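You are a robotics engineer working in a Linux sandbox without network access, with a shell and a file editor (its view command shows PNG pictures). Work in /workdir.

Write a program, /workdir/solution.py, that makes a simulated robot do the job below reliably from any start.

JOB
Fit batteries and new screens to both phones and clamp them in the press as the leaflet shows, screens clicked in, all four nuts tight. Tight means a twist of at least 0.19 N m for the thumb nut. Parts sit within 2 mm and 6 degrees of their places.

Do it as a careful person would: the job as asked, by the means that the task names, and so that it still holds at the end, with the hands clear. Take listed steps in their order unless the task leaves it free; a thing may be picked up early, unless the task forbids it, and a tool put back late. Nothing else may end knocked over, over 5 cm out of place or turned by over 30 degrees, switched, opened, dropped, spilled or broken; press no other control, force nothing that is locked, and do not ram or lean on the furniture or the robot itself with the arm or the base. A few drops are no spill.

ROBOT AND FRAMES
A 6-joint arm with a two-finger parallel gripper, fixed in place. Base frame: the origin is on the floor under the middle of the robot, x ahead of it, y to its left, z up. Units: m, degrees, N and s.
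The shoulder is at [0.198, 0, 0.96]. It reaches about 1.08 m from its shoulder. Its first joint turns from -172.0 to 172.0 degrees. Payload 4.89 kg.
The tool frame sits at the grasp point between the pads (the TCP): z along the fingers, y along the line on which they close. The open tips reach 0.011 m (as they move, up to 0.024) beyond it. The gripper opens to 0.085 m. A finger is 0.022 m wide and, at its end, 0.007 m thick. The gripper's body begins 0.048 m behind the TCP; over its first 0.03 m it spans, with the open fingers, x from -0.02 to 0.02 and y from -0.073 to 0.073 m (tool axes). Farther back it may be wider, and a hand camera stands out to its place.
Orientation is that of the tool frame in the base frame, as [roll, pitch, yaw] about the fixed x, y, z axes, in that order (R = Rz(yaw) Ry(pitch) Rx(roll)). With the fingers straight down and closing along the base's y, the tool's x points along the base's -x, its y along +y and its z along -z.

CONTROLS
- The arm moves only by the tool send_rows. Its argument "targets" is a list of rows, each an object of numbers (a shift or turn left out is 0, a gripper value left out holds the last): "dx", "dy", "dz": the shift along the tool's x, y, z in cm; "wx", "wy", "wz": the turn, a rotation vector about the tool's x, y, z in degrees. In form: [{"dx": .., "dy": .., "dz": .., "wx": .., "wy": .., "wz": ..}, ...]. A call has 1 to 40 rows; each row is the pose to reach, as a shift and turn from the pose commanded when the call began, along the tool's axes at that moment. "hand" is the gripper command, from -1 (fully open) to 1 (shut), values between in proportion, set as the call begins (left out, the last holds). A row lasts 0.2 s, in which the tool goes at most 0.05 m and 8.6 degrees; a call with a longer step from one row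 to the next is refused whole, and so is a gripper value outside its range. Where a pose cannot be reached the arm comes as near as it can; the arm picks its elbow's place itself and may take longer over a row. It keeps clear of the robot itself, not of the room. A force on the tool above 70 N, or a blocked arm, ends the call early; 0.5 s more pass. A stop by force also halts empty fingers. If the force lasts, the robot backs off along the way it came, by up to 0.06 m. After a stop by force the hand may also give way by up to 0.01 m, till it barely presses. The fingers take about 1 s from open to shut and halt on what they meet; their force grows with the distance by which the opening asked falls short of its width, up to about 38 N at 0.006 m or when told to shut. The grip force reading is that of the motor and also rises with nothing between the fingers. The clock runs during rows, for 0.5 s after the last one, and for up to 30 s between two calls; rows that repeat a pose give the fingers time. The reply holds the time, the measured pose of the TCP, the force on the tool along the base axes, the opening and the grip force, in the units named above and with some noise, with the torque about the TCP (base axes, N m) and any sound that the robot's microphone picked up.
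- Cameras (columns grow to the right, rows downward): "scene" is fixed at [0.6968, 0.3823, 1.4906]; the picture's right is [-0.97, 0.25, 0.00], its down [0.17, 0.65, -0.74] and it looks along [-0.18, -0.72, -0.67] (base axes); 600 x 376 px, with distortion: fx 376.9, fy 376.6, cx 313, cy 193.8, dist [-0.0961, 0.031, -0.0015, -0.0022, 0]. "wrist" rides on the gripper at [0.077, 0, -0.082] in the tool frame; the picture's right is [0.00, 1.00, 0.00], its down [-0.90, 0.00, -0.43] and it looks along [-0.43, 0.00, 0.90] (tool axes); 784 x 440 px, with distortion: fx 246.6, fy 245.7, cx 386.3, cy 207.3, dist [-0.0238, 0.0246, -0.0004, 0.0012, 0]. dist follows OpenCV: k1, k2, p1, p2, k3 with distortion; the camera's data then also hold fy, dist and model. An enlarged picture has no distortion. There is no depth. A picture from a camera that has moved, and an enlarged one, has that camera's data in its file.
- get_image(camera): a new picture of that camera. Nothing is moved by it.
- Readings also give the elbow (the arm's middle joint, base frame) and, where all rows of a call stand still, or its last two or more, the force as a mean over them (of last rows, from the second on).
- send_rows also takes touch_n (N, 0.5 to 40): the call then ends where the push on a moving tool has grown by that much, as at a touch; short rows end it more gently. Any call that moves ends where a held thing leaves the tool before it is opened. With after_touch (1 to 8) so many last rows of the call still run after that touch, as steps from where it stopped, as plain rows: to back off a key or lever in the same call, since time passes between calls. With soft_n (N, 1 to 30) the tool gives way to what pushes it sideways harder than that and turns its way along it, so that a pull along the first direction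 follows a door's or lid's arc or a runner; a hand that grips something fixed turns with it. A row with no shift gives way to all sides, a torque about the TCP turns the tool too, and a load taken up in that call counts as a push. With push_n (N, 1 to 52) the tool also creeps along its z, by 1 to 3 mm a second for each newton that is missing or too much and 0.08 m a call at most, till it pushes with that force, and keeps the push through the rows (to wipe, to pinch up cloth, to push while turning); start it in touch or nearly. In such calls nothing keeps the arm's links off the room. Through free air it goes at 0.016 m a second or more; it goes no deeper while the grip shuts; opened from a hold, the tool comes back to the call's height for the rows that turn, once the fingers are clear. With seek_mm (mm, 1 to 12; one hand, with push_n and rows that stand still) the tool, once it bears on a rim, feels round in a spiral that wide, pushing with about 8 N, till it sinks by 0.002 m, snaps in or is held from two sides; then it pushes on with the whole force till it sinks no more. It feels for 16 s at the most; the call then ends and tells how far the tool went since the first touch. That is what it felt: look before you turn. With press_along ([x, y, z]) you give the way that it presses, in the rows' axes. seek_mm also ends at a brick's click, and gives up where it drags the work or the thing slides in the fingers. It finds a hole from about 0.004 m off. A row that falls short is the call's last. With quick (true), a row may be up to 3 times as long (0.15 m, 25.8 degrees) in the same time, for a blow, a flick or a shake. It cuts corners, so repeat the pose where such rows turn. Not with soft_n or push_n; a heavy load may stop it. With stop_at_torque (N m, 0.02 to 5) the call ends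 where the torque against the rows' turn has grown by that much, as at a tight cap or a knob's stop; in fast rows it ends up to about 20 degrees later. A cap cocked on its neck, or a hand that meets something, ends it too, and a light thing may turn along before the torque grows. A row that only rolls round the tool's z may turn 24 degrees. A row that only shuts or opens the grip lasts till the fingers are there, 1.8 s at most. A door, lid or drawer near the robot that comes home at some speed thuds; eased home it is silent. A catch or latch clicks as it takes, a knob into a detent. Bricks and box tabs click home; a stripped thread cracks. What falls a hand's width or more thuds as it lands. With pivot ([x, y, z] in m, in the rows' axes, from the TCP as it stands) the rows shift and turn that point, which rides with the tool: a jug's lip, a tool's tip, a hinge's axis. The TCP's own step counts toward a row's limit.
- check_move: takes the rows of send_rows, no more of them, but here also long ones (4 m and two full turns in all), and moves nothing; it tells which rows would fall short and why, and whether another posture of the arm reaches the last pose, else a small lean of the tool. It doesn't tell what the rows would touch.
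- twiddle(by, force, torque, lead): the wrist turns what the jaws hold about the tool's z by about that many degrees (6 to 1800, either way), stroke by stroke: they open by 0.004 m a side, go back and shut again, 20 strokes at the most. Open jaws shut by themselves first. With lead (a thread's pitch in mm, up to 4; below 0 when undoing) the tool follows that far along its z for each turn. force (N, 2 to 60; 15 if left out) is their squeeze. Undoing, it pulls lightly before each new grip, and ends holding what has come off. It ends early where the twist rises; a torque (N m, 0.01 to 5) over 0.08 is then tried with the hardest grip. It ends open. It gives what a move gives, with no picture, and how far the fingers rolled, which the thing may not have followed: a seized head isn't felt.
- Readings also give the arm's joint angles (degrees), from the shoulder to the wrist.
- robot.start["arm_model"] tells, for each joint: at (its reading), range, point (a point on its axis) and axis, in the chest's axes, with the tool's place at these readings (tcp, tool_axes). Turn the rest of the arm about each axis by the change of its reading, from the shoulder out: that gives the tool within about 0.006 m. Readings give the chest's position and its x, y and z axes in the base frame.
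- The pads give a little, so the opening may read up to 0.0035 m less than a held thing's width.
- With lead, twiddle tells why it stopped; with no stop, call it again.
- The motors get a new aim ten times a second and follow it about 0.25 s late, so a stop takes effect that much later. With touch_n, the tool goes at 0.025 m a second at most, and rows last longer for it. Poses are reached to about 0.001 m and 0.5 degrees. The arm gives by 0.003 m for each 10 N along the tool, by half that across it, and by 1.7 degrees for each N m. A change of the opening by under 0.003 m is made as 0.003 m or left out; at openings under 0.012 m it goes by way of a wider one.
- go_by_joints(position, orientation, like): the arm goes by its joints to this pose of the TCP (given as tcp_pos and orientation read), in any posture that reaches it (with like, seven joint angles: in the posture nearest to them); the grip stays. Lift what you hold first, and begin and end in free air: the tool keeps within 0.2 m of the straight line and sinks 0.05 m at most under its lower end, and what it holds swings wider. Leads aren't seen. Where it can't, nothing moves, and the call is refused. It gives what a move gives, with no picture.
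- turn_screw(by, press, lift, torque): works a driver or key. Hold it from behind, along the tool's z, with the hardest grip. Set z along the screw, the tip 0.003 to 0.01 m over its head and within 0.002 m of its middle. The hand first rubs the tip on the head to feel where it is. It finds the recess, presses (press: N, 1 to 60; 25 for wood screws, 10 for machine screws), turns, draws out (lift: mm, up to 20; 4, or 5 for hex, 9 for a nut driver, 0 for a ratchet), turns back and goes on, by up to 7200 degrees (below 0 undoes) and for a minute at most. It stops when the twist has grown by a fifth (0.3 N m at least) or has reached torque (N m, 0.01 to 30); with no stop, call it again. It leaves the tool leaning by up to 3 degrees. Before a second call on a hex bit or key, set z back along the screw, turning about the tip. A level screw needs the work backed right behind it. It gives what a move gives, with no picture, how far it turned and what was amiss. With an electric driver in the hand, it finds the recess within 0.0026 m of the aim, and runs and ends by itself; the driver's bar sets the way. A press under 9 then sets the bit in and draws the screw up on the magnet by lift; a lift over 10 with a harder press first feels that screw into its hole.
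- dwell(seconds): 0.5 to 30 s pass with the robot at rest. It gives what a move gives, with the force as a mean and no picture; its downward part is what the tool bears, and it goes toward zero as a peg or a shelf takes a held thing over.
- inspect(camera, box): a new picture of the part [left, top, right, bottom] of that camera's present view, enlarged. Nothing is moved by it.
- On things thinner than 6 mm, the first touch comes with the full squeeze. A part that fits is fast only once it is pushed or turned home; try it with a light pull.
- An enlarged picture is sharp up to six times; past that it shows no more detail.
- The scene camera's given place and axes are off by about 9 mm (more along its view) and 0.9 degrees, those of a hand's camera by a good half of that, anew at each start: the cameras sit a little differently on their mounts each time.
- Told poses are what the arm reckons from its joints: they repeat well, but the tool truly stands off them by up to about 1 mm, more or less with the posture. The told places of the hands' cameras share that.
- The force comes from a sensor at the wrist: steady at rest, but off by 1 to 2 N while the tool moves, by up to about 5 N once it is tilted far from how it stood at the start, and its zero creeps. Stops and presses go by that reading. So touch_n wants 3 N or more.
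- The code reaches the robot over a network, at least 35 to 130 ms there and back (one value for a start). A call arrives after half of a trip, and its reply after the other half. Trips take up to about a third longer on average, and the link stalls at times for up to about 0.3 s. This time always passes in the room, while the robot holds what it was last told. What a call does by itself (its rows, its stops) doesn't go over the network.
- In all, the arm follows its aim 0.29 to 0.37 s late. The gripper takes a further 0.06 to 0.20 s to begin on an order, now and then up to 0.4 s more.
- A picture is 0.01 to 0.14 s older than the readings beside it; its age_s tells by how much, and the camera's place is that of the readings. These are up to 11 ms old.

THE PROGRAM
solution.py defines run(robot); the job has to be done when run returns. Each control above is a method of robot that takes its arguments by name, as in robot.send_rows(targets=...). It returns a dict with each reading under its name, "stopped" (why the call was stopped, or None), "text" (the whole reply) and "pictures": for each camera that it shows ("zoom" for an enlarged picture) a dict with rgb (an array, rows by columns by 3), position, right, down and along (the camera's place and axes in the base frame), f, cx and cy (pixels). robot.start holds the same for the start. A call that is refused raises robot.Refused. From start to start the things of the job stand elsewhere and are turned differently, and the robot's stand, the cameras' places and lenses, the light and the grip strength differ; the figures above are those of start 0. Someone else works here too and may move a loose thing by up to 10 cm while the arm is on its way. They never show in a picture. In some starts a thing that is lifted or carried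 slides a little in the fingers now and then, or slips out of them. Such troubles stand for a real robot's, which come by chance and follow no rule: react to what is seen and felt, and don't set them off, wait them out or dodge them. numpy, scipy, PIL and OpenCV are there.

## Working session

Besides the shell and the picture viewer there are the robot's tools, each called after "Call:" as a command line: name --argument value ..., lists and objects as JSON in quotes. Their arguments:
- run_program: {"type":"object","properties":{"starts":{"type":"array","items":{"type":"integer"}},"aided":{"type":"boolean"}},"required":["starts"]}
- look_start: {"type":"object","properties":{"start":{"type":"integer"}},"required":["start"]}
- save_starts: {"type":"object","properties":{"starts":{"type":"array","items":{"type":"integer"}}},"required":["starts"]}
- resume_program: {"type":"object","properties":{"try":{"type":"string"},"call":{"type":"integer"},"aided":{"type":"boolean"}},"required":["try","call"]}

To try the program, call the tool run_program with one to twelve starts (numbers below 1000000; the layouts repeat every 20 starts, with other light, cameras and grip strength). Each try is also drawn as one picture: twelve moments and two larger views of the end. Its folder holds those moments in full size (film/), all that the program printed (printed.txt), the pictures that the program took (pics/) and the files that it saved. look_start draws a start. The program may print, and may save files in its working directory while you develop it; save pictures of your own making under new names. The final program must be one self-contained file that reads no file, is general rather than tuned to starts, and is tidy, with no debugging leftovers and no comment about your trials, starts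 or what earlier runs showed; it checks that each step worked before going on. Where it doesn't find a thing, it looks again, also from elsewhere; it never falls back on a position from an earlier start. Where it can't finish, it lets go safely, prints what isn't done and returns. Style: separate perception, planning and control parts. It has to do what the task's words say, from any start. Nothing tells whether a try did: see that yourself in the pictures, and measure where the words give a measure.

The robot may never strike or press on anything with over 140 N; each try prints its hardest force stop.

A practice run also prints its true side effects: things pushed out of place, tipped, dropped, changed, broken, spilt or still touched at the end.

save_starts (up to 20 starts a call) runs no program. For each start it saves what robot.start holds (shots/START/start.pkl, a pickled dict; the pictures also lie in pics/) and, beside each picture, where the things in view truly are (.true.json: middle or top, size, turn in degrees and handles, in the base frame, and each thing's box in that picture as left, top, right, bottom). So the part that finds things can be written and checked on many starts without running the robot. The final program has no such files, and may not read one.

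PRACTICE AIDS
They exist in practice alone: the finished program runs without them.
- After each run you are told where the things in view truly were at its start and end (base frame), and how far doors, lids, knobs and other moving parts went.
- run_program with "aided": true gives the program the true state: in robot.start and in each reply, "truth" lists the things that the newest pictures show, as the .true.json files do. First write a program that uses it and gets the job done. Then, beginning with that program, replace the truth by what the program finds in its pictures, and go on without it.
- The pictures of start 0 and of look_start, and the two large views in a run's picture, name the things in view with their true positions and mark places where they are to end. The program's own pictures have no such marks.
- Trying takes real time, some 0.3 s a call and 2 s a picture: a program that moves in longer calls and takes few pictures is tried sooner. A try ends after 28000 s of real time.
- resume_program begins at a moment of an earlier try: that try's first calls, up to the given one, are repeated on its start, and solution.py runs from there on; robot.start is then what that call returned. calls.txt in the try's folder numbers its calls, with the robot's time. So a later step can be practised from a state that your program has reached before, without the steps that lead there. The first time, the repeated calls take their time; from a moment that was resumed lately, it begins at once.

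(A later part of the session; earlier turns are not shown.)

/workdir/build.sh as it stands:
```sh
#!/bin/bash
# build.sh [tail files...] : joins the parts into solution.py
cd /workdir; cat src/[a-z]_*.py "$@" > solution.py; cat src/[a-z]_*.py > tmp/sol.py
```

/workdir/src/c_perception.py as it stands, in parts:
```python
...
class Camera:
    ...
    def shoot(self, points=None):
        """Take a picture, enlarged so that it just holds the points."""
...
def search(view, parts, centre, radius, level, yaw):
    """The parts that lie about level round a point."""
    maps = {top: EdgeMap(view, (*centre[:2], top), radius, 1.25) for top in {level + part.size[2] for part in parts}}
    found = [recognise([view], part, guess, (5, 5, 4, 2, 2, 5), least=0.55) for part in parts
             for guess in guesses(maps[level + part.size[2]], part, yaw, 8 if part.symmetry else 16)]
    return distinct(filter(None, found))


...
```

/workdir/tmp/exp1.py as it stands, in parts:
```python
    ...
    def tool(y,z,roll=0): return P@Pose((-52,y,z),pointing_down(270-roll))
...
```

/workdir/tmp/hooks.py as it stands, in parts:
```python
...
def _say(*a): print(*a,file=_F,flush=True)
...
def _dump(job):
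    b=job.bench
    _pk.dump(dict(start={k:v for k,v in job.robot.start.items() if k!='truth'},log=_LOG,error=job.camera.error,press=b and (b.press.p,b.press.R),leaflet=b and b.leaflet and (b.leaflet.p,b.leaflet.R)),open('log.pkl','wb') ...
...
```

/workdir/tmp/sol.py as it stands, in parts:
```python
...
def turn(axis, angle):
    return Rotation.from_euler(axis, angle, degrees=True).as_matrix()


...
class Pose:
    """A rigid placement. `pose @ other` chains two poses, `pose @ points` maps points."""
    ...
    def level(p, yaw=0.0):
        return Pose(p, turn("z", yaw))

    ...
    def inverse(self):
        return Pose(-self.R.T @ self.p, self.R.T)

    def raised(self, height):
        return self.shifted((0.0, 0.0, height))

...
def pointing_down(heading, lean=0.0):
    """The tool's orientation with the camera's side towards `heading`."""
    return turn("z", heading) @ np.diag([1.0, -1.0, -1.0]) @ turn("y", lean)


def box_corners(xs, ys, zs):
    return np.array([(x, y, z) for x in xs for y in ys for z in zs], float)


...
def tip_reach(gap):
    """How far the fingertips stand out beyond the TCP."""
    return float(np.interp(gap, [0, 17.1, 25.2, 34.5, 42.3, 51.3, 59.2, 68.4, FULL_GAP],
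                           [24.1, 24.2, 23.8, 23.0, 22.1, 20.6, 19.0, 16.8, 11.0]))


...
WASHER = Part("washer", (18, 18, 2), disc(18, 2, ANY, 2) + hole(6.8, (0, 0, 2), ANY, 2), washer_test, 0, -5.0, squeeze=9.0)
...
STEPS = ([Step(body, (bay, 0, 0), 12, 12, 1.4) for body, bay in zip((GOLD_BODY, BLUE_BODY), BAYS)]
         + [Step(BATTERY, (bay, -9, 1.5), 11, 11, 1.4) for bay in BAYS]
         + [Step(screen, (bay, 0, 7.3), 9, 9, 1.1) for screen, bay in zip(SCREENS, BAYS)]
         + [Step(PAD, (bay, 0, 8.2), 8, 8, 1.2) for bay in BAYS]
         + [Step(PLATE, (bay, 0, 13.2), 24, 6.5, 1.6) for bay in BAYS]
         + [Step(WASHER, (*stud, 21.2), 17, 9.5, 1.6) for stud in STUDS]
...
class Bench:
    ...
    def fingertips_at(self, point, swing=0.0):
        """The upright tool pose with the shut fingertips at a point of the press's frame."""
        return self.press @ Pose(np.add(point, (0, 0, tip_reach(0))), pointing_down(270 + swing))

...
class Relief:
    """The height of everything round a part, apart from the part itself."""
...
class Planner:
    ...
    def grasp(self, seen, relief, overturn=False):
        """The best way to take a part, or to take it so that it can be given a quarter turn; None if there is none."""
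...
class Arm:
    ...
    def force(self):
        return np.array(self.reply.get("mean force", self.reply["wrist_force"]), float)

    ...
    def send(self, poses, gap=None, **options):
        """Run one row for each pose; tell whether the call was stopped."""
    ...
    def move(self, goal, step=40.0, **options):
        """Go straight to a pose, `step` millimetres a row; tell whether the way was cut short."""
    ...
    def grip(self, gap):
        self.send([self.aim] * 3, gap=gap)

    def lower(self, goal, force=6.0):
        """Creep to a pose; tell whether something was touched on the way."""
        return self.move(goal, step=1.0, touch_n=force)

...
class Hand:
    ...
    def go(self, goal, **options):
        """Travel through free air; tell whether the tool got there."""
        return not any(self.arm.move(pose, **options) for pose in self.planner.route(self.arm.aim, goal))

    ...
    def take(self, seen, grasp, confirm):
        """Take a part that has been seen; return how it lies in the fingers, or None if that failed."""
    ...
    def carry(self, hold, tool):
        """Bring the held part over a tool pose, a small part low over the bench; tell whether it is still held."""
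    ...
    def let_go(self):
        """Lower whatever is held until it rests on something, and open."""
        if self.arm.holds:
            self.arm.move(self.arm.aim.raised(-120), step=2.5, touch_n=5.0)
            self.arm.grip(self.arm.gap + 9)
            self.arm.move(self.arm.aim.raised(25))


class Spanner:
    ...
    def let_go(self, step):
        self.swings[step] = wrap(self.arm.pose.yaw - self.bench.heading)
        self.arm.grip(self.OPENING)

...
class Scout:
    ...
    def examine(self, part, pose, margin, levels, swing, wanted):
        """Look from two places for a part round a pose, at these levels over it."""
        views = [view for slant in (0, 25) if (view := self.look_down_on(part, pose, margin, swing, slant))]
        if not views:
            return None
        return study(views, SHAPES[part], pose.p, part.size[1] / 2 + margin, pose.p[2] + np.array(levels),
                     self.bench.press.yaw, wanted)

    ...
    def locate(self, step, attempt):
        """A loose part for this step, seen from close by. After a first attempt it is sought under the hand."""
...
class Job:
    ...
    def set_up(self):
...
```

```bash
cd /workdir && cat > tmp/exp3.py <<'E'
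def _pinch(job,part,pose,press,squeeze):
    arm,hand=job.arm,job.hand; w=part.size[0]
    seen=job.scout.examine(part,pose,30,(0,),0,lambda s:True)
    if seen is None: _say('NOTE lost'); return None
    g=job.planner.grasp(seen,Relief(job.bench,seen,seen.view))
    if g is None: _say('NOTE no grasp'); return None
    hand.go(g.tool.raised(15),gap=w+6); arm.move(g.tool.raised(4)); arm.lower(g.tool.raised(-3),3.5)
    z0=arm.pose.p[2]
    if press: arm.send([arm.aim.raised(-press)]*2)
    f0=arm.force[2]; arm.grip(w-squeeze); z1=arm.pose.p[2]; a=(arm.gap,arm.reply['grip_force'])
    arm.move(arm.aim.raised(15),step=6); ok=arm.holds
    _say(f'PINCH {part.name} z{(job.bench.press.inverse()@seen.pose.p)[2]:.1f} press {press} sq {squeeze} F {f0:.1f} rise {z1-z0:.1f} gap {a[0]:.1f}/{a[1]} ok {ok}')
    if ok: arm.move(arm.aim.raised(-12)); hand.let_go()
    else: arm.grip(w+12)
    return seen.pose
def run(robot):
    job=Job(robot)
    try:
        job.set_up(); P=job.bench.press
        for step,spots in ((STEPS[10],((0,-150,-14),(0,0,0))),(STEPS[4],((0,-168,-14),))):
            part=step.part; seen=job.scout.locate(step,0)
            for spot in spots:
                hold=job.hand.take(seen,job.planner.grasp(seen,Relief(job.bench,seen,seen.view)),True)
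                for _ in range(3):
                    if not hold:
                        seen=job.scout.locate(step,1); hold=job.hand.take(seen,job.planner.grasp(seen,Relief(job.bench,seen,seen.view)),True)
                pose=P@Pose(spot); tool=pose@hold.pose.inverse(); job.hand.carry(hold,tool); job.arm.move(tool.raised(10)); job.hand.let_go()
                for press,sq in product((0,2,4),(2,4,9)):
                    pose=_pinch(job,part,pose,press,sq) or pose
                seen=job.scout.examine(part,pose,30,(0,),0,lambda s:True)
    except Exception as e:
        _say(_tb.format_exc()); print('CRASH',repr(e))
    finally: _dump(job)
E
./build.sh tmp/hooks.py tmp/exp3.py; awk '/DRAG washer by -20/,/< pick washer/' runs/022_start28/trace.txt | cut -c1-150 | tail -8
```

```text
    #633 909.9 send {'hand': 0.3} p[ -18.1 -159.3   23.9] F[ 0.5 -1.   0.5] T-0.01 gap 30.4/0.1 !! stops so far: 1, the hardest at 84 N
    #634 picture 141
      fit (array([-0.04, -0.01, -0.44, -0.  , -0.  ,  0.  ]), 1.0)
    #635 911.1 send {} p[ -18.2 -159.2   15.4] F[ 0.4 -0.8  0.3] T-0.01 gap 30.4/0.2 !! stops so far: 1, the hardest at 84 N
    #636 912.6 send {'touch_n': 5.0} p[ -18.2 -159.1   10.7] F[ 0.7 -1.2  0.3] T-0.01 gap 30.4/0.0 !! stops so far: 1, the hardest at 84 N
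    #637 914.5 send {'hand': 0.79} p[ -18.2 -158.9   12.1] F[ 0.1 -0.3  3.8] T-0.03 gap 8.8/0.0 !! stops so far: 1, the hardest at 84 N
    #638 916.9 send {'hand': 0.3} p[ -18.3 -158.9   12.2] F[ 0.6 -1.   0.2] T-0.03 gap 29.7/0.1 !! stops so far: 1, the hardest at 84 N
< pick washer: None (7s)
```

Call:
run_program --starts '[20,24]' --aided true

```text
start 20: the program ran to its end; ended at 403 s after 296 calls; force stops 1, the hardest at 73 N; side effects: none; picture: runs/024_start20/film.png
truly, at the start (base frame, m): gold phone body middle [0.619, -0.244, 0.756], turned -133.0 degrees; slim battery middle [0.774, -0.284, 0.755], turned -133.0 degrees; silicone pad middle [0.74, -0.116, 0.755], turned -133.0 degrees; press plate middle [0.746, -0.365, 0.757], turned -133.0 degrees; washer middle [0.801, -0.226, 0.754], turned -133.0 degrees; washer middle [0.835, -0.19, 0.754], turned -133.0 degrees; blue phone body middle [0.32, -0.531, 0.756], turned -131.0 degrees; slim battery middle [0.375, -0.681, 0.755], turned -131.0 degrees; silicone pad middle [0.205, -0.664, 0.755], turned -131.0 degrees; press plate middle [0.453, -0.645, 0.757], turned -131.0 degrees; white screen middle [0.679, -0.18, 0.754], turned -133.0 degrees; thumb nut middle [0.912, -0.31, 0.752], turned 81.0 degrees; thumb nut middle [0.84, -0.059, 0.747], turned -150.0 degrees; black screen middle [0.263, -0.598, 0.754], turned -131.0 degrees; thumb nut middle [0.665, -0.599, 0.747], turned -140.0 degrees; thumb nut middle [0.44, -0.521, 0.747], turned -152.0 degrees
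truly, at the end (base frame, m): gold phone body middle [0.619, -0.244, 0.756], turned -133.0 degrees; slim battery middle [0.774, -0.284, 0.755], turned -133.0 degrees; silicone pad middle [0.74, -0.116, 0.755], turned -133.0 degrees; press plate middle [0.746, -0.365, 0.757], turned -133.0 degrees; washer middle [0.478, -0.36, 0.741], turned -127.0 degrees; washer middle [0.835, -0.19, 0.754], turned -133.0 degrees; blue phone body middle [0.32, -0.531, 0.756], turned -131.0 degrees; slim battery middle [0.375, -0.681, 0.755], turned -131.0 degrees; press plate middle [0.453, -0.645, 0.757], turned -131.0 degrees; washer middle [0.321, -0.714, 0.754], turned -131.0 degrees; white screen middle [0.679, -0.18, 0.754], turned -133.0 degrees; thumb nut middle [0.912, -0.31, 0.752], turned 81.0 degrees; thumb nut middle [0.84, -0.059, 0.747], turned -150.0 degrees; black screen middle [0.263, -0.598, 0.754], turned -131.0 degrees; thumb nut middle [0.665, -0.599, 0.747], turned -140.0 degrees; thumb nut middle [0.44, -0.521, 0.747], turned -152.0 degrees
CRASH AttributeError("'NoneType' object has no attribute 'pose'")

start 24: the program ran to its end; ended at 367 s after 298 calls; force stops 2, the hardest at 70 N; side effects: none; picture: runs/024_start24/film.png
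truly, at the start (base frame, m): gold phone body middle [0.63, -0.172, 0.756], turned -135.0 degrees; slim battery middle [0.784, -0.216, 0.755], turned -135.0 degrees; silicone pad middle [0.754, -0.047, 0.755], turned -135.0 degrees; press plate middle [0.754, -0.296, 0.757], turned -135.0 degrees; washer middle [0.812, -0.159, 0.754], turned -135.0 degrees; washer middle [0.848, -0.124, 0.754], turned -135.0 degrees; blue phone body middle [0.37, -0.432, 0.756], turned -135.0 degrees; slim battery middle [0.414, -0.586, 0.755], turned -135.0 degrees; silicone pad middle [0.245, -0.556, 0.755], turned -135.0 degrees; press plate middle [0.494, -0.556, 0.757], turned -135.0 degrees; washer middle [0.357, -0.614, 0.754], turned -135.0 degrees; washer middle [0.322, -0.65, 0.754], turned -135.0 degrees; white screen middle [0.692, -0.11, 0.754], turned -135.0 degrees; thumb nut middle [0.983, -0.301, 0.747], turned 38.0 degrees; thumb nut middle [0.994, -0.166, 0.747], turned -31.0 degrees; black screen middle [0.308, -0.494, 0.754], turned -135.0 degrees
truly, at the end (base frame, m): gold phone body middle [0.63, -0.172, 0.756], turned -135.0 degrees; slim battery middle [0.784, -0.216, 0.755], turned -135.0 degrees; silicone pad middle [0.754, -0.047, 0.755], turned -135.0 degrees; press plate middle [0.754, -0.296, 0.757], turned -135.0 degrees; washer middle [0.483, -0.288, 0.741], turned -127.0 degrees; washer middle [0.848, -0.124, 0.754], turned -135.0 degrees; blue phone body middle [0.37, -0.432, 0.756], turned -135.0 degrees; slim battery middle [0.414, -0.586, 0.755], turned -135.0 degrees; press plate middle [0.494, -0.556, 0.757], turned -135.0 degrees; white screen middle [0.692, -0.11, 0.754], turned -135.0 degrees; thumb nut middle [0.983, -0.301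, 0.747], turned 38.0 degrees; thumb nut middle [0.994, -0.166, 0.747], turned -31.0 degrees; thumb nut middle [0.204, -0.453, 0.747], turned -123.0 degrees; parts board middle [0.759, -0.177, 0.746], turned -135.0 degrees; parts board middle [0.375, -0.561, 0.746], turned -135.0 degrees; leaflet middle [0.842, -0.548, 0.873], turned -139.0 degrees
CRASH AttributeError("'NoneType' object has no attribute 'pose'")
```

```bash
cd /workdir; grep -hE "PINCH|NOTE" runs/024_*/trace.txt; grep -h -B3 -A1 -m2 "!! .*stopped in row.*force" runs/024_*/trace.txt | grep -v "touch$" | cut -c1-260 | head -30
```

```text
PINCH washer z-13.9 press 0 sq 2 F 0.9 rise 1.7 gap 15.6/0.5 ok False
PINCH washer z-13.7 press 0 sq 4 F 0.6 rise 2.0 gap 13.6/0.0 ok False
PINCH washer z-13.8 press 0 sq 9 F 0.7 rise 2.3 gap 7.5/0.0 ok False
PINCH washer z-14.0 press 2 sq 2 F 5.7 rise 1.6 gap 14.3/0.5 ok False
PINCH washer z-13.9 press 2 sq 4 F 6.0 rise 2.3 gap 11.9/0.1 ok False
PINCH washer z-13.3 press 2 sq 9 F 5.6 rise 2.0 gap 9.2/0.2 ok False
PINCH washer z-13.7 press 4 sq 2 F 10.9 rise 2.0 gap 13.3/1.2 ok False
PINCH washer z-13.9 press 4 sq 4 F 10.6 rise 2.0 gap 13.9/0.8 ok False
PINCH washer z-13.7 press 4 sq 9 F 10.6 rise 1.9 gap 7.1/0.0 ok False
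PINCH washer z-13.7 press 0 sq 2 F 0.7 rise 1.9 gap 15.6/0.3 ok False
PINCH washer z-13.6 press 0 sq 4 F 0.0 rise 2.0 gap 14.1/0.1 ok False
PINCH washer z-13.8 press 0 sq 9 F 0.1 rise 2.3 gap 8.4/0.1 ok False
PINCH washer z-14.0 press 2 sq 2 F 5.2 rise 2.4 gap 12.2/0.1 ok False
PINCH washer z-13.3 press 2 sq 4 F 5.0 rise 1.4 gap 14.1/0.1 ok False
PINCH washer z-13.9 press 2 sq 9 F 5.3 rise 2.2 gap 9.5/2.1 ok False
PINCH washer z-14.0 press 4 sq 2 F 10.2 rise 1.9 gap 14.1/2.1 ok False
PINCH washer z-13.9 press 4 sq 4 F 10.2 rise 2.3 gap 14.1/0.7 ok False
PINCH washer z-13.8 press 4 sq 9 F 9.7 rise 2.1 gap 9.9/0.1 ok False
    #146 211.6 send {} p[  -2.1 -148.5   13.4] F[ 0.1 -0.1  0.9] T0.04 gap 23.5/0.1
    #148 214.4 send {} p[  -1.7 -148.4   10. ] F[-0.2  0.6  6. ] T0.04 gap 23.5/0.3
    #149 215.4 send {'hand': 0.67} p[  -1.9 -148.4   12.4] F[-1.2  2.1 10.6] T0.0 gap 11.9/0.1 !! stops so far: 1, the hardest at 73 N stopped in row 1: the force on the tool passed its limit at 73 N (the readings are from after the stop); the commanded pose i
    #150 216.9 send {} p[  -2.3 -147.9   25.8] F[ 0.8 -0.2 -0.2] T0.0 gap 15.0/0.2 !! stops so far: 1, the hardest at 73 N
--
    #252 317.2 send {} p[   1.8 -148.8   16.6] F[0.6 0.1 0. ] T0.01 gap 30.0/0.0
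    #254 319.8 send {} p[   1.6 -148.3    9.9] F[ 0.  -0.   0.1] T0.0 gap 30.0/0.0
    #255 320.9 send {'hand': 0.79} p[   1.4 -148.6   12.4] F[-0.2  0.6  2.2] T0.01 gap 13.7/0.0 !! stops so far: 1, the hardest at 70 N stopped in row 1: the force on the tool passed its limit at 70 N (the readings are from after the stop); the commanded pose 
    #256 322.3 send {'hand': 0.3} p[   1.5 -148.3   11.1] F[0.2 0.3 0.8] T-0.01 gap 30.0/0.0 !! stops so far: 1, the hardest at 70 N
--
    #273 338.6 send {} p[   0.5 -148.3   15.8] F[-0.2  0.3  0.3] T-0.01 gap 30.4/0.1 !! stops so far: 1, the hardest at 70 N
    #275 341.1 send {} p[   0.7 -147.9    9.7] F[-0.6  0.   0.6] T-0.01 gap 30.4/0.1 !! stops so far: 1, the hardest at 70 N
    #276 342.1 send {'hand': 0.79} p[   0.8 -148.1   12.5] F[-1.1  0.6  3.2] T-0.01 gap 15.6/0.1 !! stops so far: 2, the hardest at 70 N stopped in row 1: the force on the tool passed its limit at 70 N (the readings are from after the stop); the commanded pose
    #277 343.6 send {'hand': 0.3} p[   0.9 -148.    11.5] F[-0.2  0.1  0.3] T-0.01 gap 29.6/0.1 !! stops so far: 2, the hardest at 70 N
```

```bash
cd /workdir && python3 - <<'E'
import re,glob,os,collections
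for d in sorted(glob.glob('runs/0*')):
    f=d+'/trace.txt'
    if not os.path.exists(f): continue
    L=open(f).read().split('\n'); cur=''; out=[]; n=0
    for k,l in enumerate(L):
        if re.match(r'> (pick|take) ',l): cur=l.split(' #')[0].split(' ',2)[2][:10]; n+=1; c0=int(re.search(r'#(\d+)',l)[1])
        if 'held thing left' in l and 'hand' not in l.split(' p[')[0]:
            p=l.split(' p[')[1].split(']')[0].split(); g=re.search(r'gap (\S+)',l)[1]
            out.append(f"{cur}@{n}({','.join(str(round(float(x))) for x in p)})")
    if n>3: print(d[5:],n,' '.join(out))
E
```

```text
017_start24 5 
017_start38 21 washer@14(-326,-13,34)
017_start45 11 
018_start20 18 nut@18(-51,78,76) nut@18(-52,-78,74) nut@18(-51,79,75) nut@18(-52,-78,76) nut@18(-52,-78,76) nut@18(-51,79,75) nut@18(-52,-78,75) nut@18(-52,78,75)
018_start21 9 white scre@5(-102,-27,68)
018_start22 19 nut@19(-53,78,82) nut@19(-53,77,80) nut@19(-53,78,80) nut@19(-54,78,80) nut@19(-53,78,80) nut@19(-54,78,80) nut@19(-53,78,81)
018_start23 19 blue phone@2(52,0,68) nut@19(-51,-79,75) nut@19(53,-78,75)
018_start24 14 plate@10(53,1,68)
018_start25 18 nut@18(51,-78,74)
018_start26 15 
018_start27 18 nut@18(-52,-79,74)
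018_start28 16 battery@3(-249,20,35) plate@11(179,87,68)
018_start29 16 blue phone@2(166,-137,68)
018_start30 21 gold phone@1(-234,-141,32) plate@11(176,33,69) nut@21(-53,-78,75) nut@21(-52,78,74) nut@21(-53,-78,75) nut@21(-52,78,74) nut@21(-52,-78,75) nut@21(-52,79,74)
018_start31 19 pad@8(365,-149,68) nut@19(52,-78,74)
021_start21 5 
021_start23 5 
021_start24 6 
021_start28 19 
021_start29 18 
021_start30 18 
021_start31 5 
022_start21 18 nut@18(445,5,80)
022_start23 21 plate@10(187,46,29) nut@17(-244,88,80)
022_start24 19 
022_start28 35 white scre@9(20,-160,87) plate@21(179,87,68)
022_start31 19 nut@15(-53,-77,68)
023_start21 15 
023_start23 18 
023_start26 18 
023_start31 20 plate@10(192,29,42) nut@17(-304,-29,41)
024_start20 5 washer@1(-1,-149,21) washer@1(-3,-148,21) washer@1(-3,-148,20)
024_start24 5 washer@1(1,-150,21)
```

```bash
cd /workdir && python3 - <<'E'
import re,glob,os,numpy as np
nums=lambda s:np.array([float(x) for x in re.findall(r'-?\d+\.?\d*(?:e-?\d+)?',s)])
for d in sorted(glob.glob('runs/02[123]*')):
    L=open(d+'/trace.txt').read().split('\n'); out=[]; a=None
    for l in L:
        m=re.match(r'< (pick|take) (.*?): (\[.*?\])',l)
        if m: a=nums(m[3])
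        m=re.match(r'< measure\w* (.*?): (\[.*?\])',l)
        if m and a is not None:
            b=nums(m[2])
            if np.linalg.norm(b-a)>0.5: out.append(f"{m[1][:8]}{(b-a).round(1)}")
            a=b
    print(d[5:],' '.join(out))
E
grep -B3 -A1 "held thing left" runs/023_start31/trace.txt runs/021_start2*/trace.txt | cut -c1-190 | sed 's/runs.//; s/.trace.txt//' | grep -v picture | head -60
```

```text
021_start21 
021_start22 
021_start23 
021_start24 blue pho[-0.4  3.8 -0.5] battery[0.  0.9 0.1] white sc[ 0.1  3.4 -0.1]
021_start28 black sc[-1.   0.   0.5]
021_start29 battery[-0.8  0.   1.3] black sc[-1.  -0.   0.3] plate[0.1 0.  3.1]
021_start30 
021_start31 
022_start21 pad[-0.  -0.1  1.1]
022_start23 battery[-1.4  0.1  0.9]
022_start24 battery[-0.2 -0.3  1.4] white sc[ 0.5 -0.5  3. ]
022_start28 black sc[-1.   0.   0.3] pad[0.3 0.  2. ]
022_start31 pad[ 0.1 -0.2  2.2] nut[-3.7 -0.1  3.1]
023_start21 black sc[-0.7 -0.5  0.2]
023_start23 
023_start26 plate[ 0.7  0.3 -0.1] washer[0.9 0.3 0.4] washer[0.8 0.2 0.2]
023_start31 white sc[-0.4  0.   1.5]
023_start31-    #339 475.0 send {} p[191.6  29.5  27.1] F[-0.4  1.4  6. ] T-0.05 gap 54.0/5.5 | press  [ 1. -1. 24.] t0
023_start31-< take plate: [ 0.45 -0.19 15.91] look [ 0.01  0.02  0.47  0.04  0.02 -0.01] (9s)
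023_start31-> place plate in the blue bay #339
023_start31:    #340 475.7 send {} p[191.7  29.4  42.1] F[ 0.6 -0.4 -0.3] T-0.02 gap 47.3/0.1 !! stopped in row 1: the held thing left the tool; the commanded pose is now the 
023_start31-< place plate in the blue bay: False (1s)
--
023_start31-< take nut: [ 0.21 -0.15 27.77] look [-0.   -0.45  0.54 -0.1  -0.01 -0.  ] (7s)
023_start31-> place nut at the back in the gold bay #540
023_start31-    #541 737.3 send {} p[-449.5  -91.3   40.4] F[ 0.3 -0.3 -0.8] T-0.01 gap 25.5/29.6 | thumb  [-0. -0. 20.] t0
023_start31:    #542 739.1 send {} p[-304.4  -29.4   40.6] F[ 0.2 -0.2 -0.9] T0.0 gap 17.6/0.1 !! stopped in row 7: the held thing left the tool; the commanded pose is now the
023_start31-< place nut at the back in the gold bay: False (2s)
```

```bash
cd /workdir && cat > tmp/exp3.py <<'E'
def _pinch(job,part,pose,gaps,press=0,lean=0,side=0,opts={},shift=0,spin=0):
    arm,hand=job.arm,job.hand; w=part.size[0]
    seen=job.scout.examine(part,pose,30,(0,),0,lambda s:True)
    if seen is None: _say('NOTE lost'); return None
    R=seen.pose.R@pointing_down(270,lean)@turn('x',side)
    corner=np.array([-11*np.sign(lean)*np.sign((R@(-np.sign(lean),0,0))[2]*-1) if lean else shift,0,tip_reach(w+gaps[0])])
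    tool=Pose(seen.pose.p-R@corner,R)
    hand.go(tool.raised(15),gap=w+gaps[0]); arm.move(tool.raised(4)); arm.lower(tool.raised(-3),3.5)
    z0=arm.pose.p[2]
    if press: arm.send([arm.aim.raised(-press)]*2)
    f0=arm.force[2]; log=[]
    for g in gaps[1:]:
        if spin and g<0: arm.send([arm.aim@Pose.level((0,0,0),spin*k/4) for k in range(1,5)],gap=w+g)
        else: arm.send([arm.aim]*3,gap=w+g,**opts)
        log.append(f"{arm.gap:.1f}/{arm.reply['grip_force']}({arm.pose.p[2]-z0:.1f}){'!' if arm.reply['stopped'] else ''}")
    arm.move(arm.aim.raised(15),step=6); ok=arm.holds
    _say(f'PINCH {part.name[:6]} dz{z0-tool.p[2]:.1f} {gaps} press {press} lean {lean} side {side} {opts} shift {shift} spin {spin} F {f0:.1f}',*log,'OK' if ok else '')
    if ok: arm.move(arm.aim.raised(-11)); hand.let_go()
    else: arm.grip(w+12)
    return seen.pose
def run(robot):
    job=Job(robot)
    try:
        job.set_up(); P=job.bench.press
        for step,spot in ((STEPS[4],(-40,-168,-14)),(STEPS[10],(60,-150,-14))):
            part=step.part; seen=job.scout.locate(step,0)
            hold=job.hand.take(seen,job.planner.grasp(seen,Relief(job.bench,seen,seen.view)),True)
            pose=P@Pose(spot); tool=pose@hold.pose.inverse(); job.hand.carry(hold,tool); job.arm.move(tool.raised(10)); job.hand.let_go()
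            V=[dict(gaps=(6,-4)),dict(gaps=(6,-2),press=2),dict(gaps=(5,2,-1)),dict(gaps=(4,1,-2)),dict(gaps=(5,2,-1),press=2),dict(gaps=(4,1,-2),press=5),
               dict(gaps=(3.5,0.5,-2.5),press=-0.8),dict(gaps=(5,2,-1),opts=dict(push_n=10))]
            if part is WASHER: V+=[dict(gaps=(5,2,-1),lean=l,press=p) for l in (-10,-30,45) for p in (0,3)]+[dict(gaps=(5,2,-1),side=4,press=2),dict(gaps=(5,2,-1),shift=8),dict(gaps=(5,2,-1),spin=30),dict(gaps=(5,2,-1),press=10)]
            for v in V: pose=_pinch(job,part,pose,**v) or pose
        job.hand.go(job.bench.fingertips_at((0,-150,40)),gap=20); job.camera.shoot(job.arm.pose@box_corners((-12,12),(-18,18),(10,26)))
    except Exception as e:
        _say(_tb.format_exc()); print('CRASH',repr(e))
    finally: _dump(job)
E
./build.sh tmp/hooks.py tmp/exp3.py
```

```text
(no output)
```

Call:
run_program --starts '[20,24]' --aided true

```text
start 20: the program ran to its end; ended at 704 s after 541 calls; force stops 1, the hardest at 83 N; side effects: none; picture: runs/025_start20/film.png
truly, at the start (base frame, m): gold phone body middle [0.619, -0.244, 0.756], turned -133.0 degrees; slim battery middle [0.774, -0.284, 0.755], turned -133.0 degrees; silicone pad middle [0.74, -0.116, 0.755], turned -133.0 degrees; press plate middle [0.746, -0.365, 0.757], turned -133.0 degrees; washer middle [0.801, -0.226, 0.754], turned -133.0 degrees; washer middle [0.835, -0.19, 0.754], turned -133.0 degrees; blue phone body middle [0.32, -0.531, 0.756], turned -131.0 degrees; slim battery middle [0.375, -0.681, 0.755], turned -131.0 degrees; silicone pad middle [0.205, -0.664, 0.755], turned -131.0 degrees; press plate middle [0.453, -0.645, 0.757], turned -131.0 degrees; white screen middle [0.679, -0.18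, 0.754], turned -133.0 degrees; thumb nut middle [0.912, -0.31, 0.752], turned 81.0 degrees; thumb nut middle [0.84, -0.059, 0.747], turned -150.0 degrees; black screen middle [0.263, -0.598, 0.754], turned -131.0 degrees; thumb nut middle [0.665, -0.599, 0.747], turned -140.0 degrees; thumb nut middle [0.44, -0.521, 0.747], turned -152.0 degrees
truly, at the end (base frame, m): gold phone body middle [0.619, -0.244, 0.756], turned -133.0 degrees; slim battery middle [0.774, -0.284, 0.755], turned -133.0 degrees; silicone pad middle [0.74, -0.116, 0.755], turned -133.0 degrees; press plate middle [0.746, -0.365, 0.757], turned -133.0 degrees; washer middle [0.431, -0.399, 0.741], turned -15.0 degrees; washer middle [0.835, -0.19, 0.754], turned -133.0 degrees; blue phone body middle [0.32, -0.531, 0.756], turned -131.0 degrees; slim battery middle [0.375, -0.681, 0.755], turned -131.0 degrees; silicone pad middle [0.205, -0.664, 0.755], turned -131.0 degrees; press plate middle [0.453, -0.645, 0.757], turned -131.0 degrees; washer middle [0.321, -0.714, 0.754], turned -131.0 degrees; washer middle [0.288, -0.752, 0.754], turned -131.0 degrees; white screen middle [0.497, -0.313, 0.741], turned -136.0 degrees; thumb nut middle [0.912, -0.31, 0.752], turned 81.0 degrees; thumb nut middle [0.84, -0.059, 0.747], turned -150.0 degrees; black screen middle [0.263, -0.598, 0.754], turned -131.0 degrees

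start 24: the program ran to its end; ended at 675 s after 549 calls; force stops 1, the hardest at 139 N; side effects: none; picture: runs/025_start24/film.png
truly, at the start (base frame, m): gold phone body middle [0.63, -0.172, 0.756], turned -135.0 degrees; slim battery middle [0.784, -0.216, 0.755], turned -135.0 degrees; silicone pad middle [0.754, -0.047, 0.755], turned -135.0 degrees; press plate middle [0.754, -0.296, 0.757], turned -135.0 degrees; washer middle [0.812, -0.159, 0.754], turned -135.0 degrees; washer middle [0.848, -0.124, 0.754], turned -135.0 degrees; blue phone body middle [0.37, -0.432, 0.756], turned -135.0 degrees; slim battery middle [0.414, -0.586, 0.755], turned -135.0 degrees; silicone pad middle [0.245, -0.556, 0.755], turned -135.0 degrees; press plate middle [0.494, -0.556, 0.757], turned -135.0 degrees; washer middle [0.357, -0.614, 0.754], turned -135.0 degrees; washer middle [0.322, -0.65, 0.754], turned -135.0 degrees; white screen middle [0.692, -0.11, 0.754], turned -135.0 degrees; thumb nut middle [0.983, -0.301, 0.747], turned 38.0 degrees; thumb nut middle [0.994, -0.166, 0.747], turned -31.0 degrees; black screen middle [0.308, -0.494, 0.754], turned -135.0 degrees
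truly, at the end (base frame, m): gold phone body middle [0.63, -0.172, 0.756], turned -135.0 degrees; slim battery middle [0.784, -0.216, 0.755], turned -135.0 degrees; silicone pad middle [0.754, -0.047, 0.755], turned -135.0 degrees; press plate middle [0.754, -0.296, 0.757], turned -135.0 degrees; washer middle [0.437, -0.33, 0.741], turned -137.0 degrees; washer middle [0.848, -0.124, 0.754], turned -135.0 degrees; blue phone body middle [0.37, -0.432, 0.756], turned -135.0 degrees; slim battery middle [0.414, -0.586, 0.755], turned -135.0 degrees; silicone pad middle [0.245, -0.556, 0.755], turned -135.0 degrees; press plate middle [0.494, -0.556, 0.757], turned -135.0 degrees; washer middle [0.357, -0.614, 0.754], turned -135.0 degrees; washer middle [0.322, -0.65, 0.754], turned -135.0 degrees; white screen middle [0.494, -0.244, 0.741], turned -136.0 degrees; thumb nut middle [0.983, -0.301, 0.747], turned 38.0 degrees; thumb nut middle [0.994, -0.166, 0.747], turned -31.0 degrees; black screen middle [0.308, -0.494, 0.754], turned -135.0 degrees
```

```bash
cd /workdir && grep -hE "PINCH|NOTE" runs/025_*/trace.txt | sed 's/PINCH //; s/lean 0 //; s/side 0 //; s/{} //; s/shift 0 //; s/spin 0 //'
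```

```text
white  dz0.4 (6, -4) press 0 F 0.8 58.1/18.8(1.4) OK
white  dz0.1 (6, -2) press 2 F 5.4 58.1/19.8(1.5) OK
white  dz-0.1 (5, 2, -1) press 0 F 0.5 59.8/0.0(0.7) 58.1/7.4(1.3) OK
white  dz0.2 (4, 1, -2) press 0 F 0.9 58.5/0.3(0.8) 58.1/17.8(1.1) OK
white  dz-0.2 (5, 2, -1) press 2 F 5.6 59.5/1.3(0.7) 58.1/2.2(1.1)! 
white  dz0.1 (4, 1, -2) press 5 F 14.6 58.1/6.6(1.0)! 58.1/17.5(1.1) OK
white  dz-0.2 (3.5, 0.5, -2.5) press -0.8 F 0.8 58.5/0.0(0.9) 58.1/16.6(1.0) OK
white  dz-0.1 (5, 2, -1) press 0 {'push_n': 10} F 0.9 58.1/3.6(1.2) 58.1/5.8(1.3)! OK
washer dz0.6 (6, -4) press 0 F 0.1 13.3/0.0(1.9) 
washer dz-0.2 (6, -2) press 2 F 5.5 16.7/0.9(1.2) 
washer dz0.7 (5, 2, -1) press 0 F 0.1 20.1/0.2(0.1) 16.7/0.2(1.3) 
washer dz0.5 (4, 1, -2) press 0 F 0.7 18.4/0.1(0.3) 15.3/0.8(1.9) 
washer dz0.3 (5, 2, -1) press 2 F 5.1 19.7/0.9(0.1) 15.6/0.0(1.6) 
washer dz0.1 (4, 1, -2) press 5 F 13.0 18.4/2.6(0.0) 15.0/0.7(1.5) 
washer dz0.1 (3.5, 0.5, -2.5) press -0.8 F 0.1 18.0/0.0(1.2) 15.3/0.0(2.0) 
washer dz0.5 (5, 2, -1) press 0 {'push_n': 10} F 0.8 20.1/0.2(1.0)! 16.7/0.0(0.3) 
washer dz0.4 (5, 2, -1) press 0 lean -10 F 0.2 20.4/0.1(0.1) 17.3/0.0(0.2) 
washer dz-0.2 (5, 2, -1) press 3 lean -10 F 7.5 19.0/0.9(0.1) 16.7/4.0(0.2) 
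washer dz0.4 (5, 2, -1) press 0 lean -30 F 0.5 20.1/0.0(0.1) 16.7/1.6(0.4) 
washer dz0.5 (5, 2, -1) press 3 lean -30 F 7.7 19.7/0.5(0.2) 16.3/4.2(0.2) 
washer dz0.1 (5, 2, -1) press 0 lean 45 F 2.4 19.7/0.4(0.1) 16.3/0.4(0.2) 
washer dz0.4 (5, 2, -1) press 3 lean 45 F 10.2 18.7/2.1(0.0) 16.3/6.5(0.0) OK
washer dz1.2 (5, 2, -1) press 2 side 4 F 5.2 20.1/0.0(-0.1) 17.3/1.3(-0.2) 
washer dz0.0 (5, 2, -1) press 0 shift 8 F 0.4 19.7/0.0(0.2) 16.3/0.1(0.3) 
washer dz-0.2 (5, 2, -1) press 0 spin 30 F 0.6 19.7/0.3(0.1) 16.7/1.0(0.3) 
washer dz-0.1 (5, 2, -1) press 10 F 25.3 17.7/3.3(0.1) 17.7/3.8(0.1) 
white  dz0.5 (6, -4) press 0 F 0.0 58.1/21.7(1.2) OK
white  dz0.1 (6, -2) press 2 F 5.3 58.1/18.4(1.5) OK
white  dz0.2 (5, 2, -1) press 0 F -0.3 60.0/0.1(0.3) 58.1/4.4(1.2)! 
white  dz0.7 (4, 1, -2) press 0 F 0.2 59.3/0.5(0.4) 58.1/18.6(0.9) 
white  dz-0.1 (5, 2, -1) press 2 F 5.3 58.5/3.5(1.1) 58.1/4.9(1.2)! OK
white  dz0.2 (4, 1, -2) press 5 F 15.8 58.1/4.6(0.9) 58.1/18.4(0.9) OK
white  dz0.4 (3.5, 0.5, -2.5) press -0.8 F -0.3 58.5/0.1(1.1) 56.6/0.2(3.3)! 
white  dz0.4 (5, 2, -1) press 0 {'push_n': 10} F 0.1 58.1/7.6(1.2) 58.1/5.9(1.3)! OK
washer dz0.8 (6, -4) press 0 F -0.3 14.1/0.0(2.0) 
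washer dz0.4 (6, -2) press 2 F 5.8 14.4/0.0(2.1)! 
washer dz1.2 (5, 2, -1) press 0 F 0.4 20.5/0.4(0.1) 17.5/0.4(1.2) 
washer dz0.5 (4, 1, -2) press 0 F 0.1 19.4/0.1(0.1) 16.3/0.0(1.7) 
washer dz0.8 (5, 2, -1) press 2 F 5.6 19.8/0.0(0.1) 14.4/0.0(2.0) 
washer dz0.8 (4, 1, -2) press 5 F 13.8 17.9/1.4(0.0) 12.9/0.3(1.9) 
washer dz-0.2 (3.5, 0.5, -2.5) press -0.8 F -0.2 18.6/0.0(0.8) 15.6/0.4(1.7) 
washer dz0.6 (5, 2, -1) press 0 {'push_n': 10} F -0.2 20.9/2.1(0.0) 15.2/2.6(1.4) 
washer dz0.0 (5, 2, -1) press 0 lean -10 F 0.7 20.1/0.2(0.2) 17.9/2.3(0.2) 
washer dz-0.0 (5, 2, -1) press 3 lean -10 F 8.2 20.9/0.1(0.0) 17.1/5.9(0.1) OK
washer dz0.3 (5, 2, -1) press 0 lean -30 F 0.8 20.5/0.2(0.2) 17.1/0.1(0.2) 
washer dz0.2 (5, 2, -1) press 3 lean -30 F 7.0 23.6/0.0(0.0) 16.7/4.4(0.1) OK
washer dz0.1 (5, 2, -1) press 0 lean 45 F 1.1 20.1/0.2(0.1) 17.1/0.2(0.2) 
washer dz-0.7 (5, 2, -1) press 3 lean 45 F 10.0 20.9/0.1(0.0) 16.7/6.3(0.3) OK
washer dz0.8 (5, 2, -1) press 2 side 4 F 5.5 20.9/1.0(-0.1) 16.7/1.0(-0.5) 
washer dz0.3 (5, 2, -1) press 0 shift 8 F -0.2 19.8/0.3(0.1) 16.7/0.4(0.5) 
washer dz0.7 (5, 2, -1) press 0 spin 30 F 0.5 20.1/0.6(0.1) 17.1/0.1(0.4) 
washer dz0.1 (5, 2, -1) press 10 F 26.3 17.9/2.3(1.3) 13.7/1.9(1.7) 
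```

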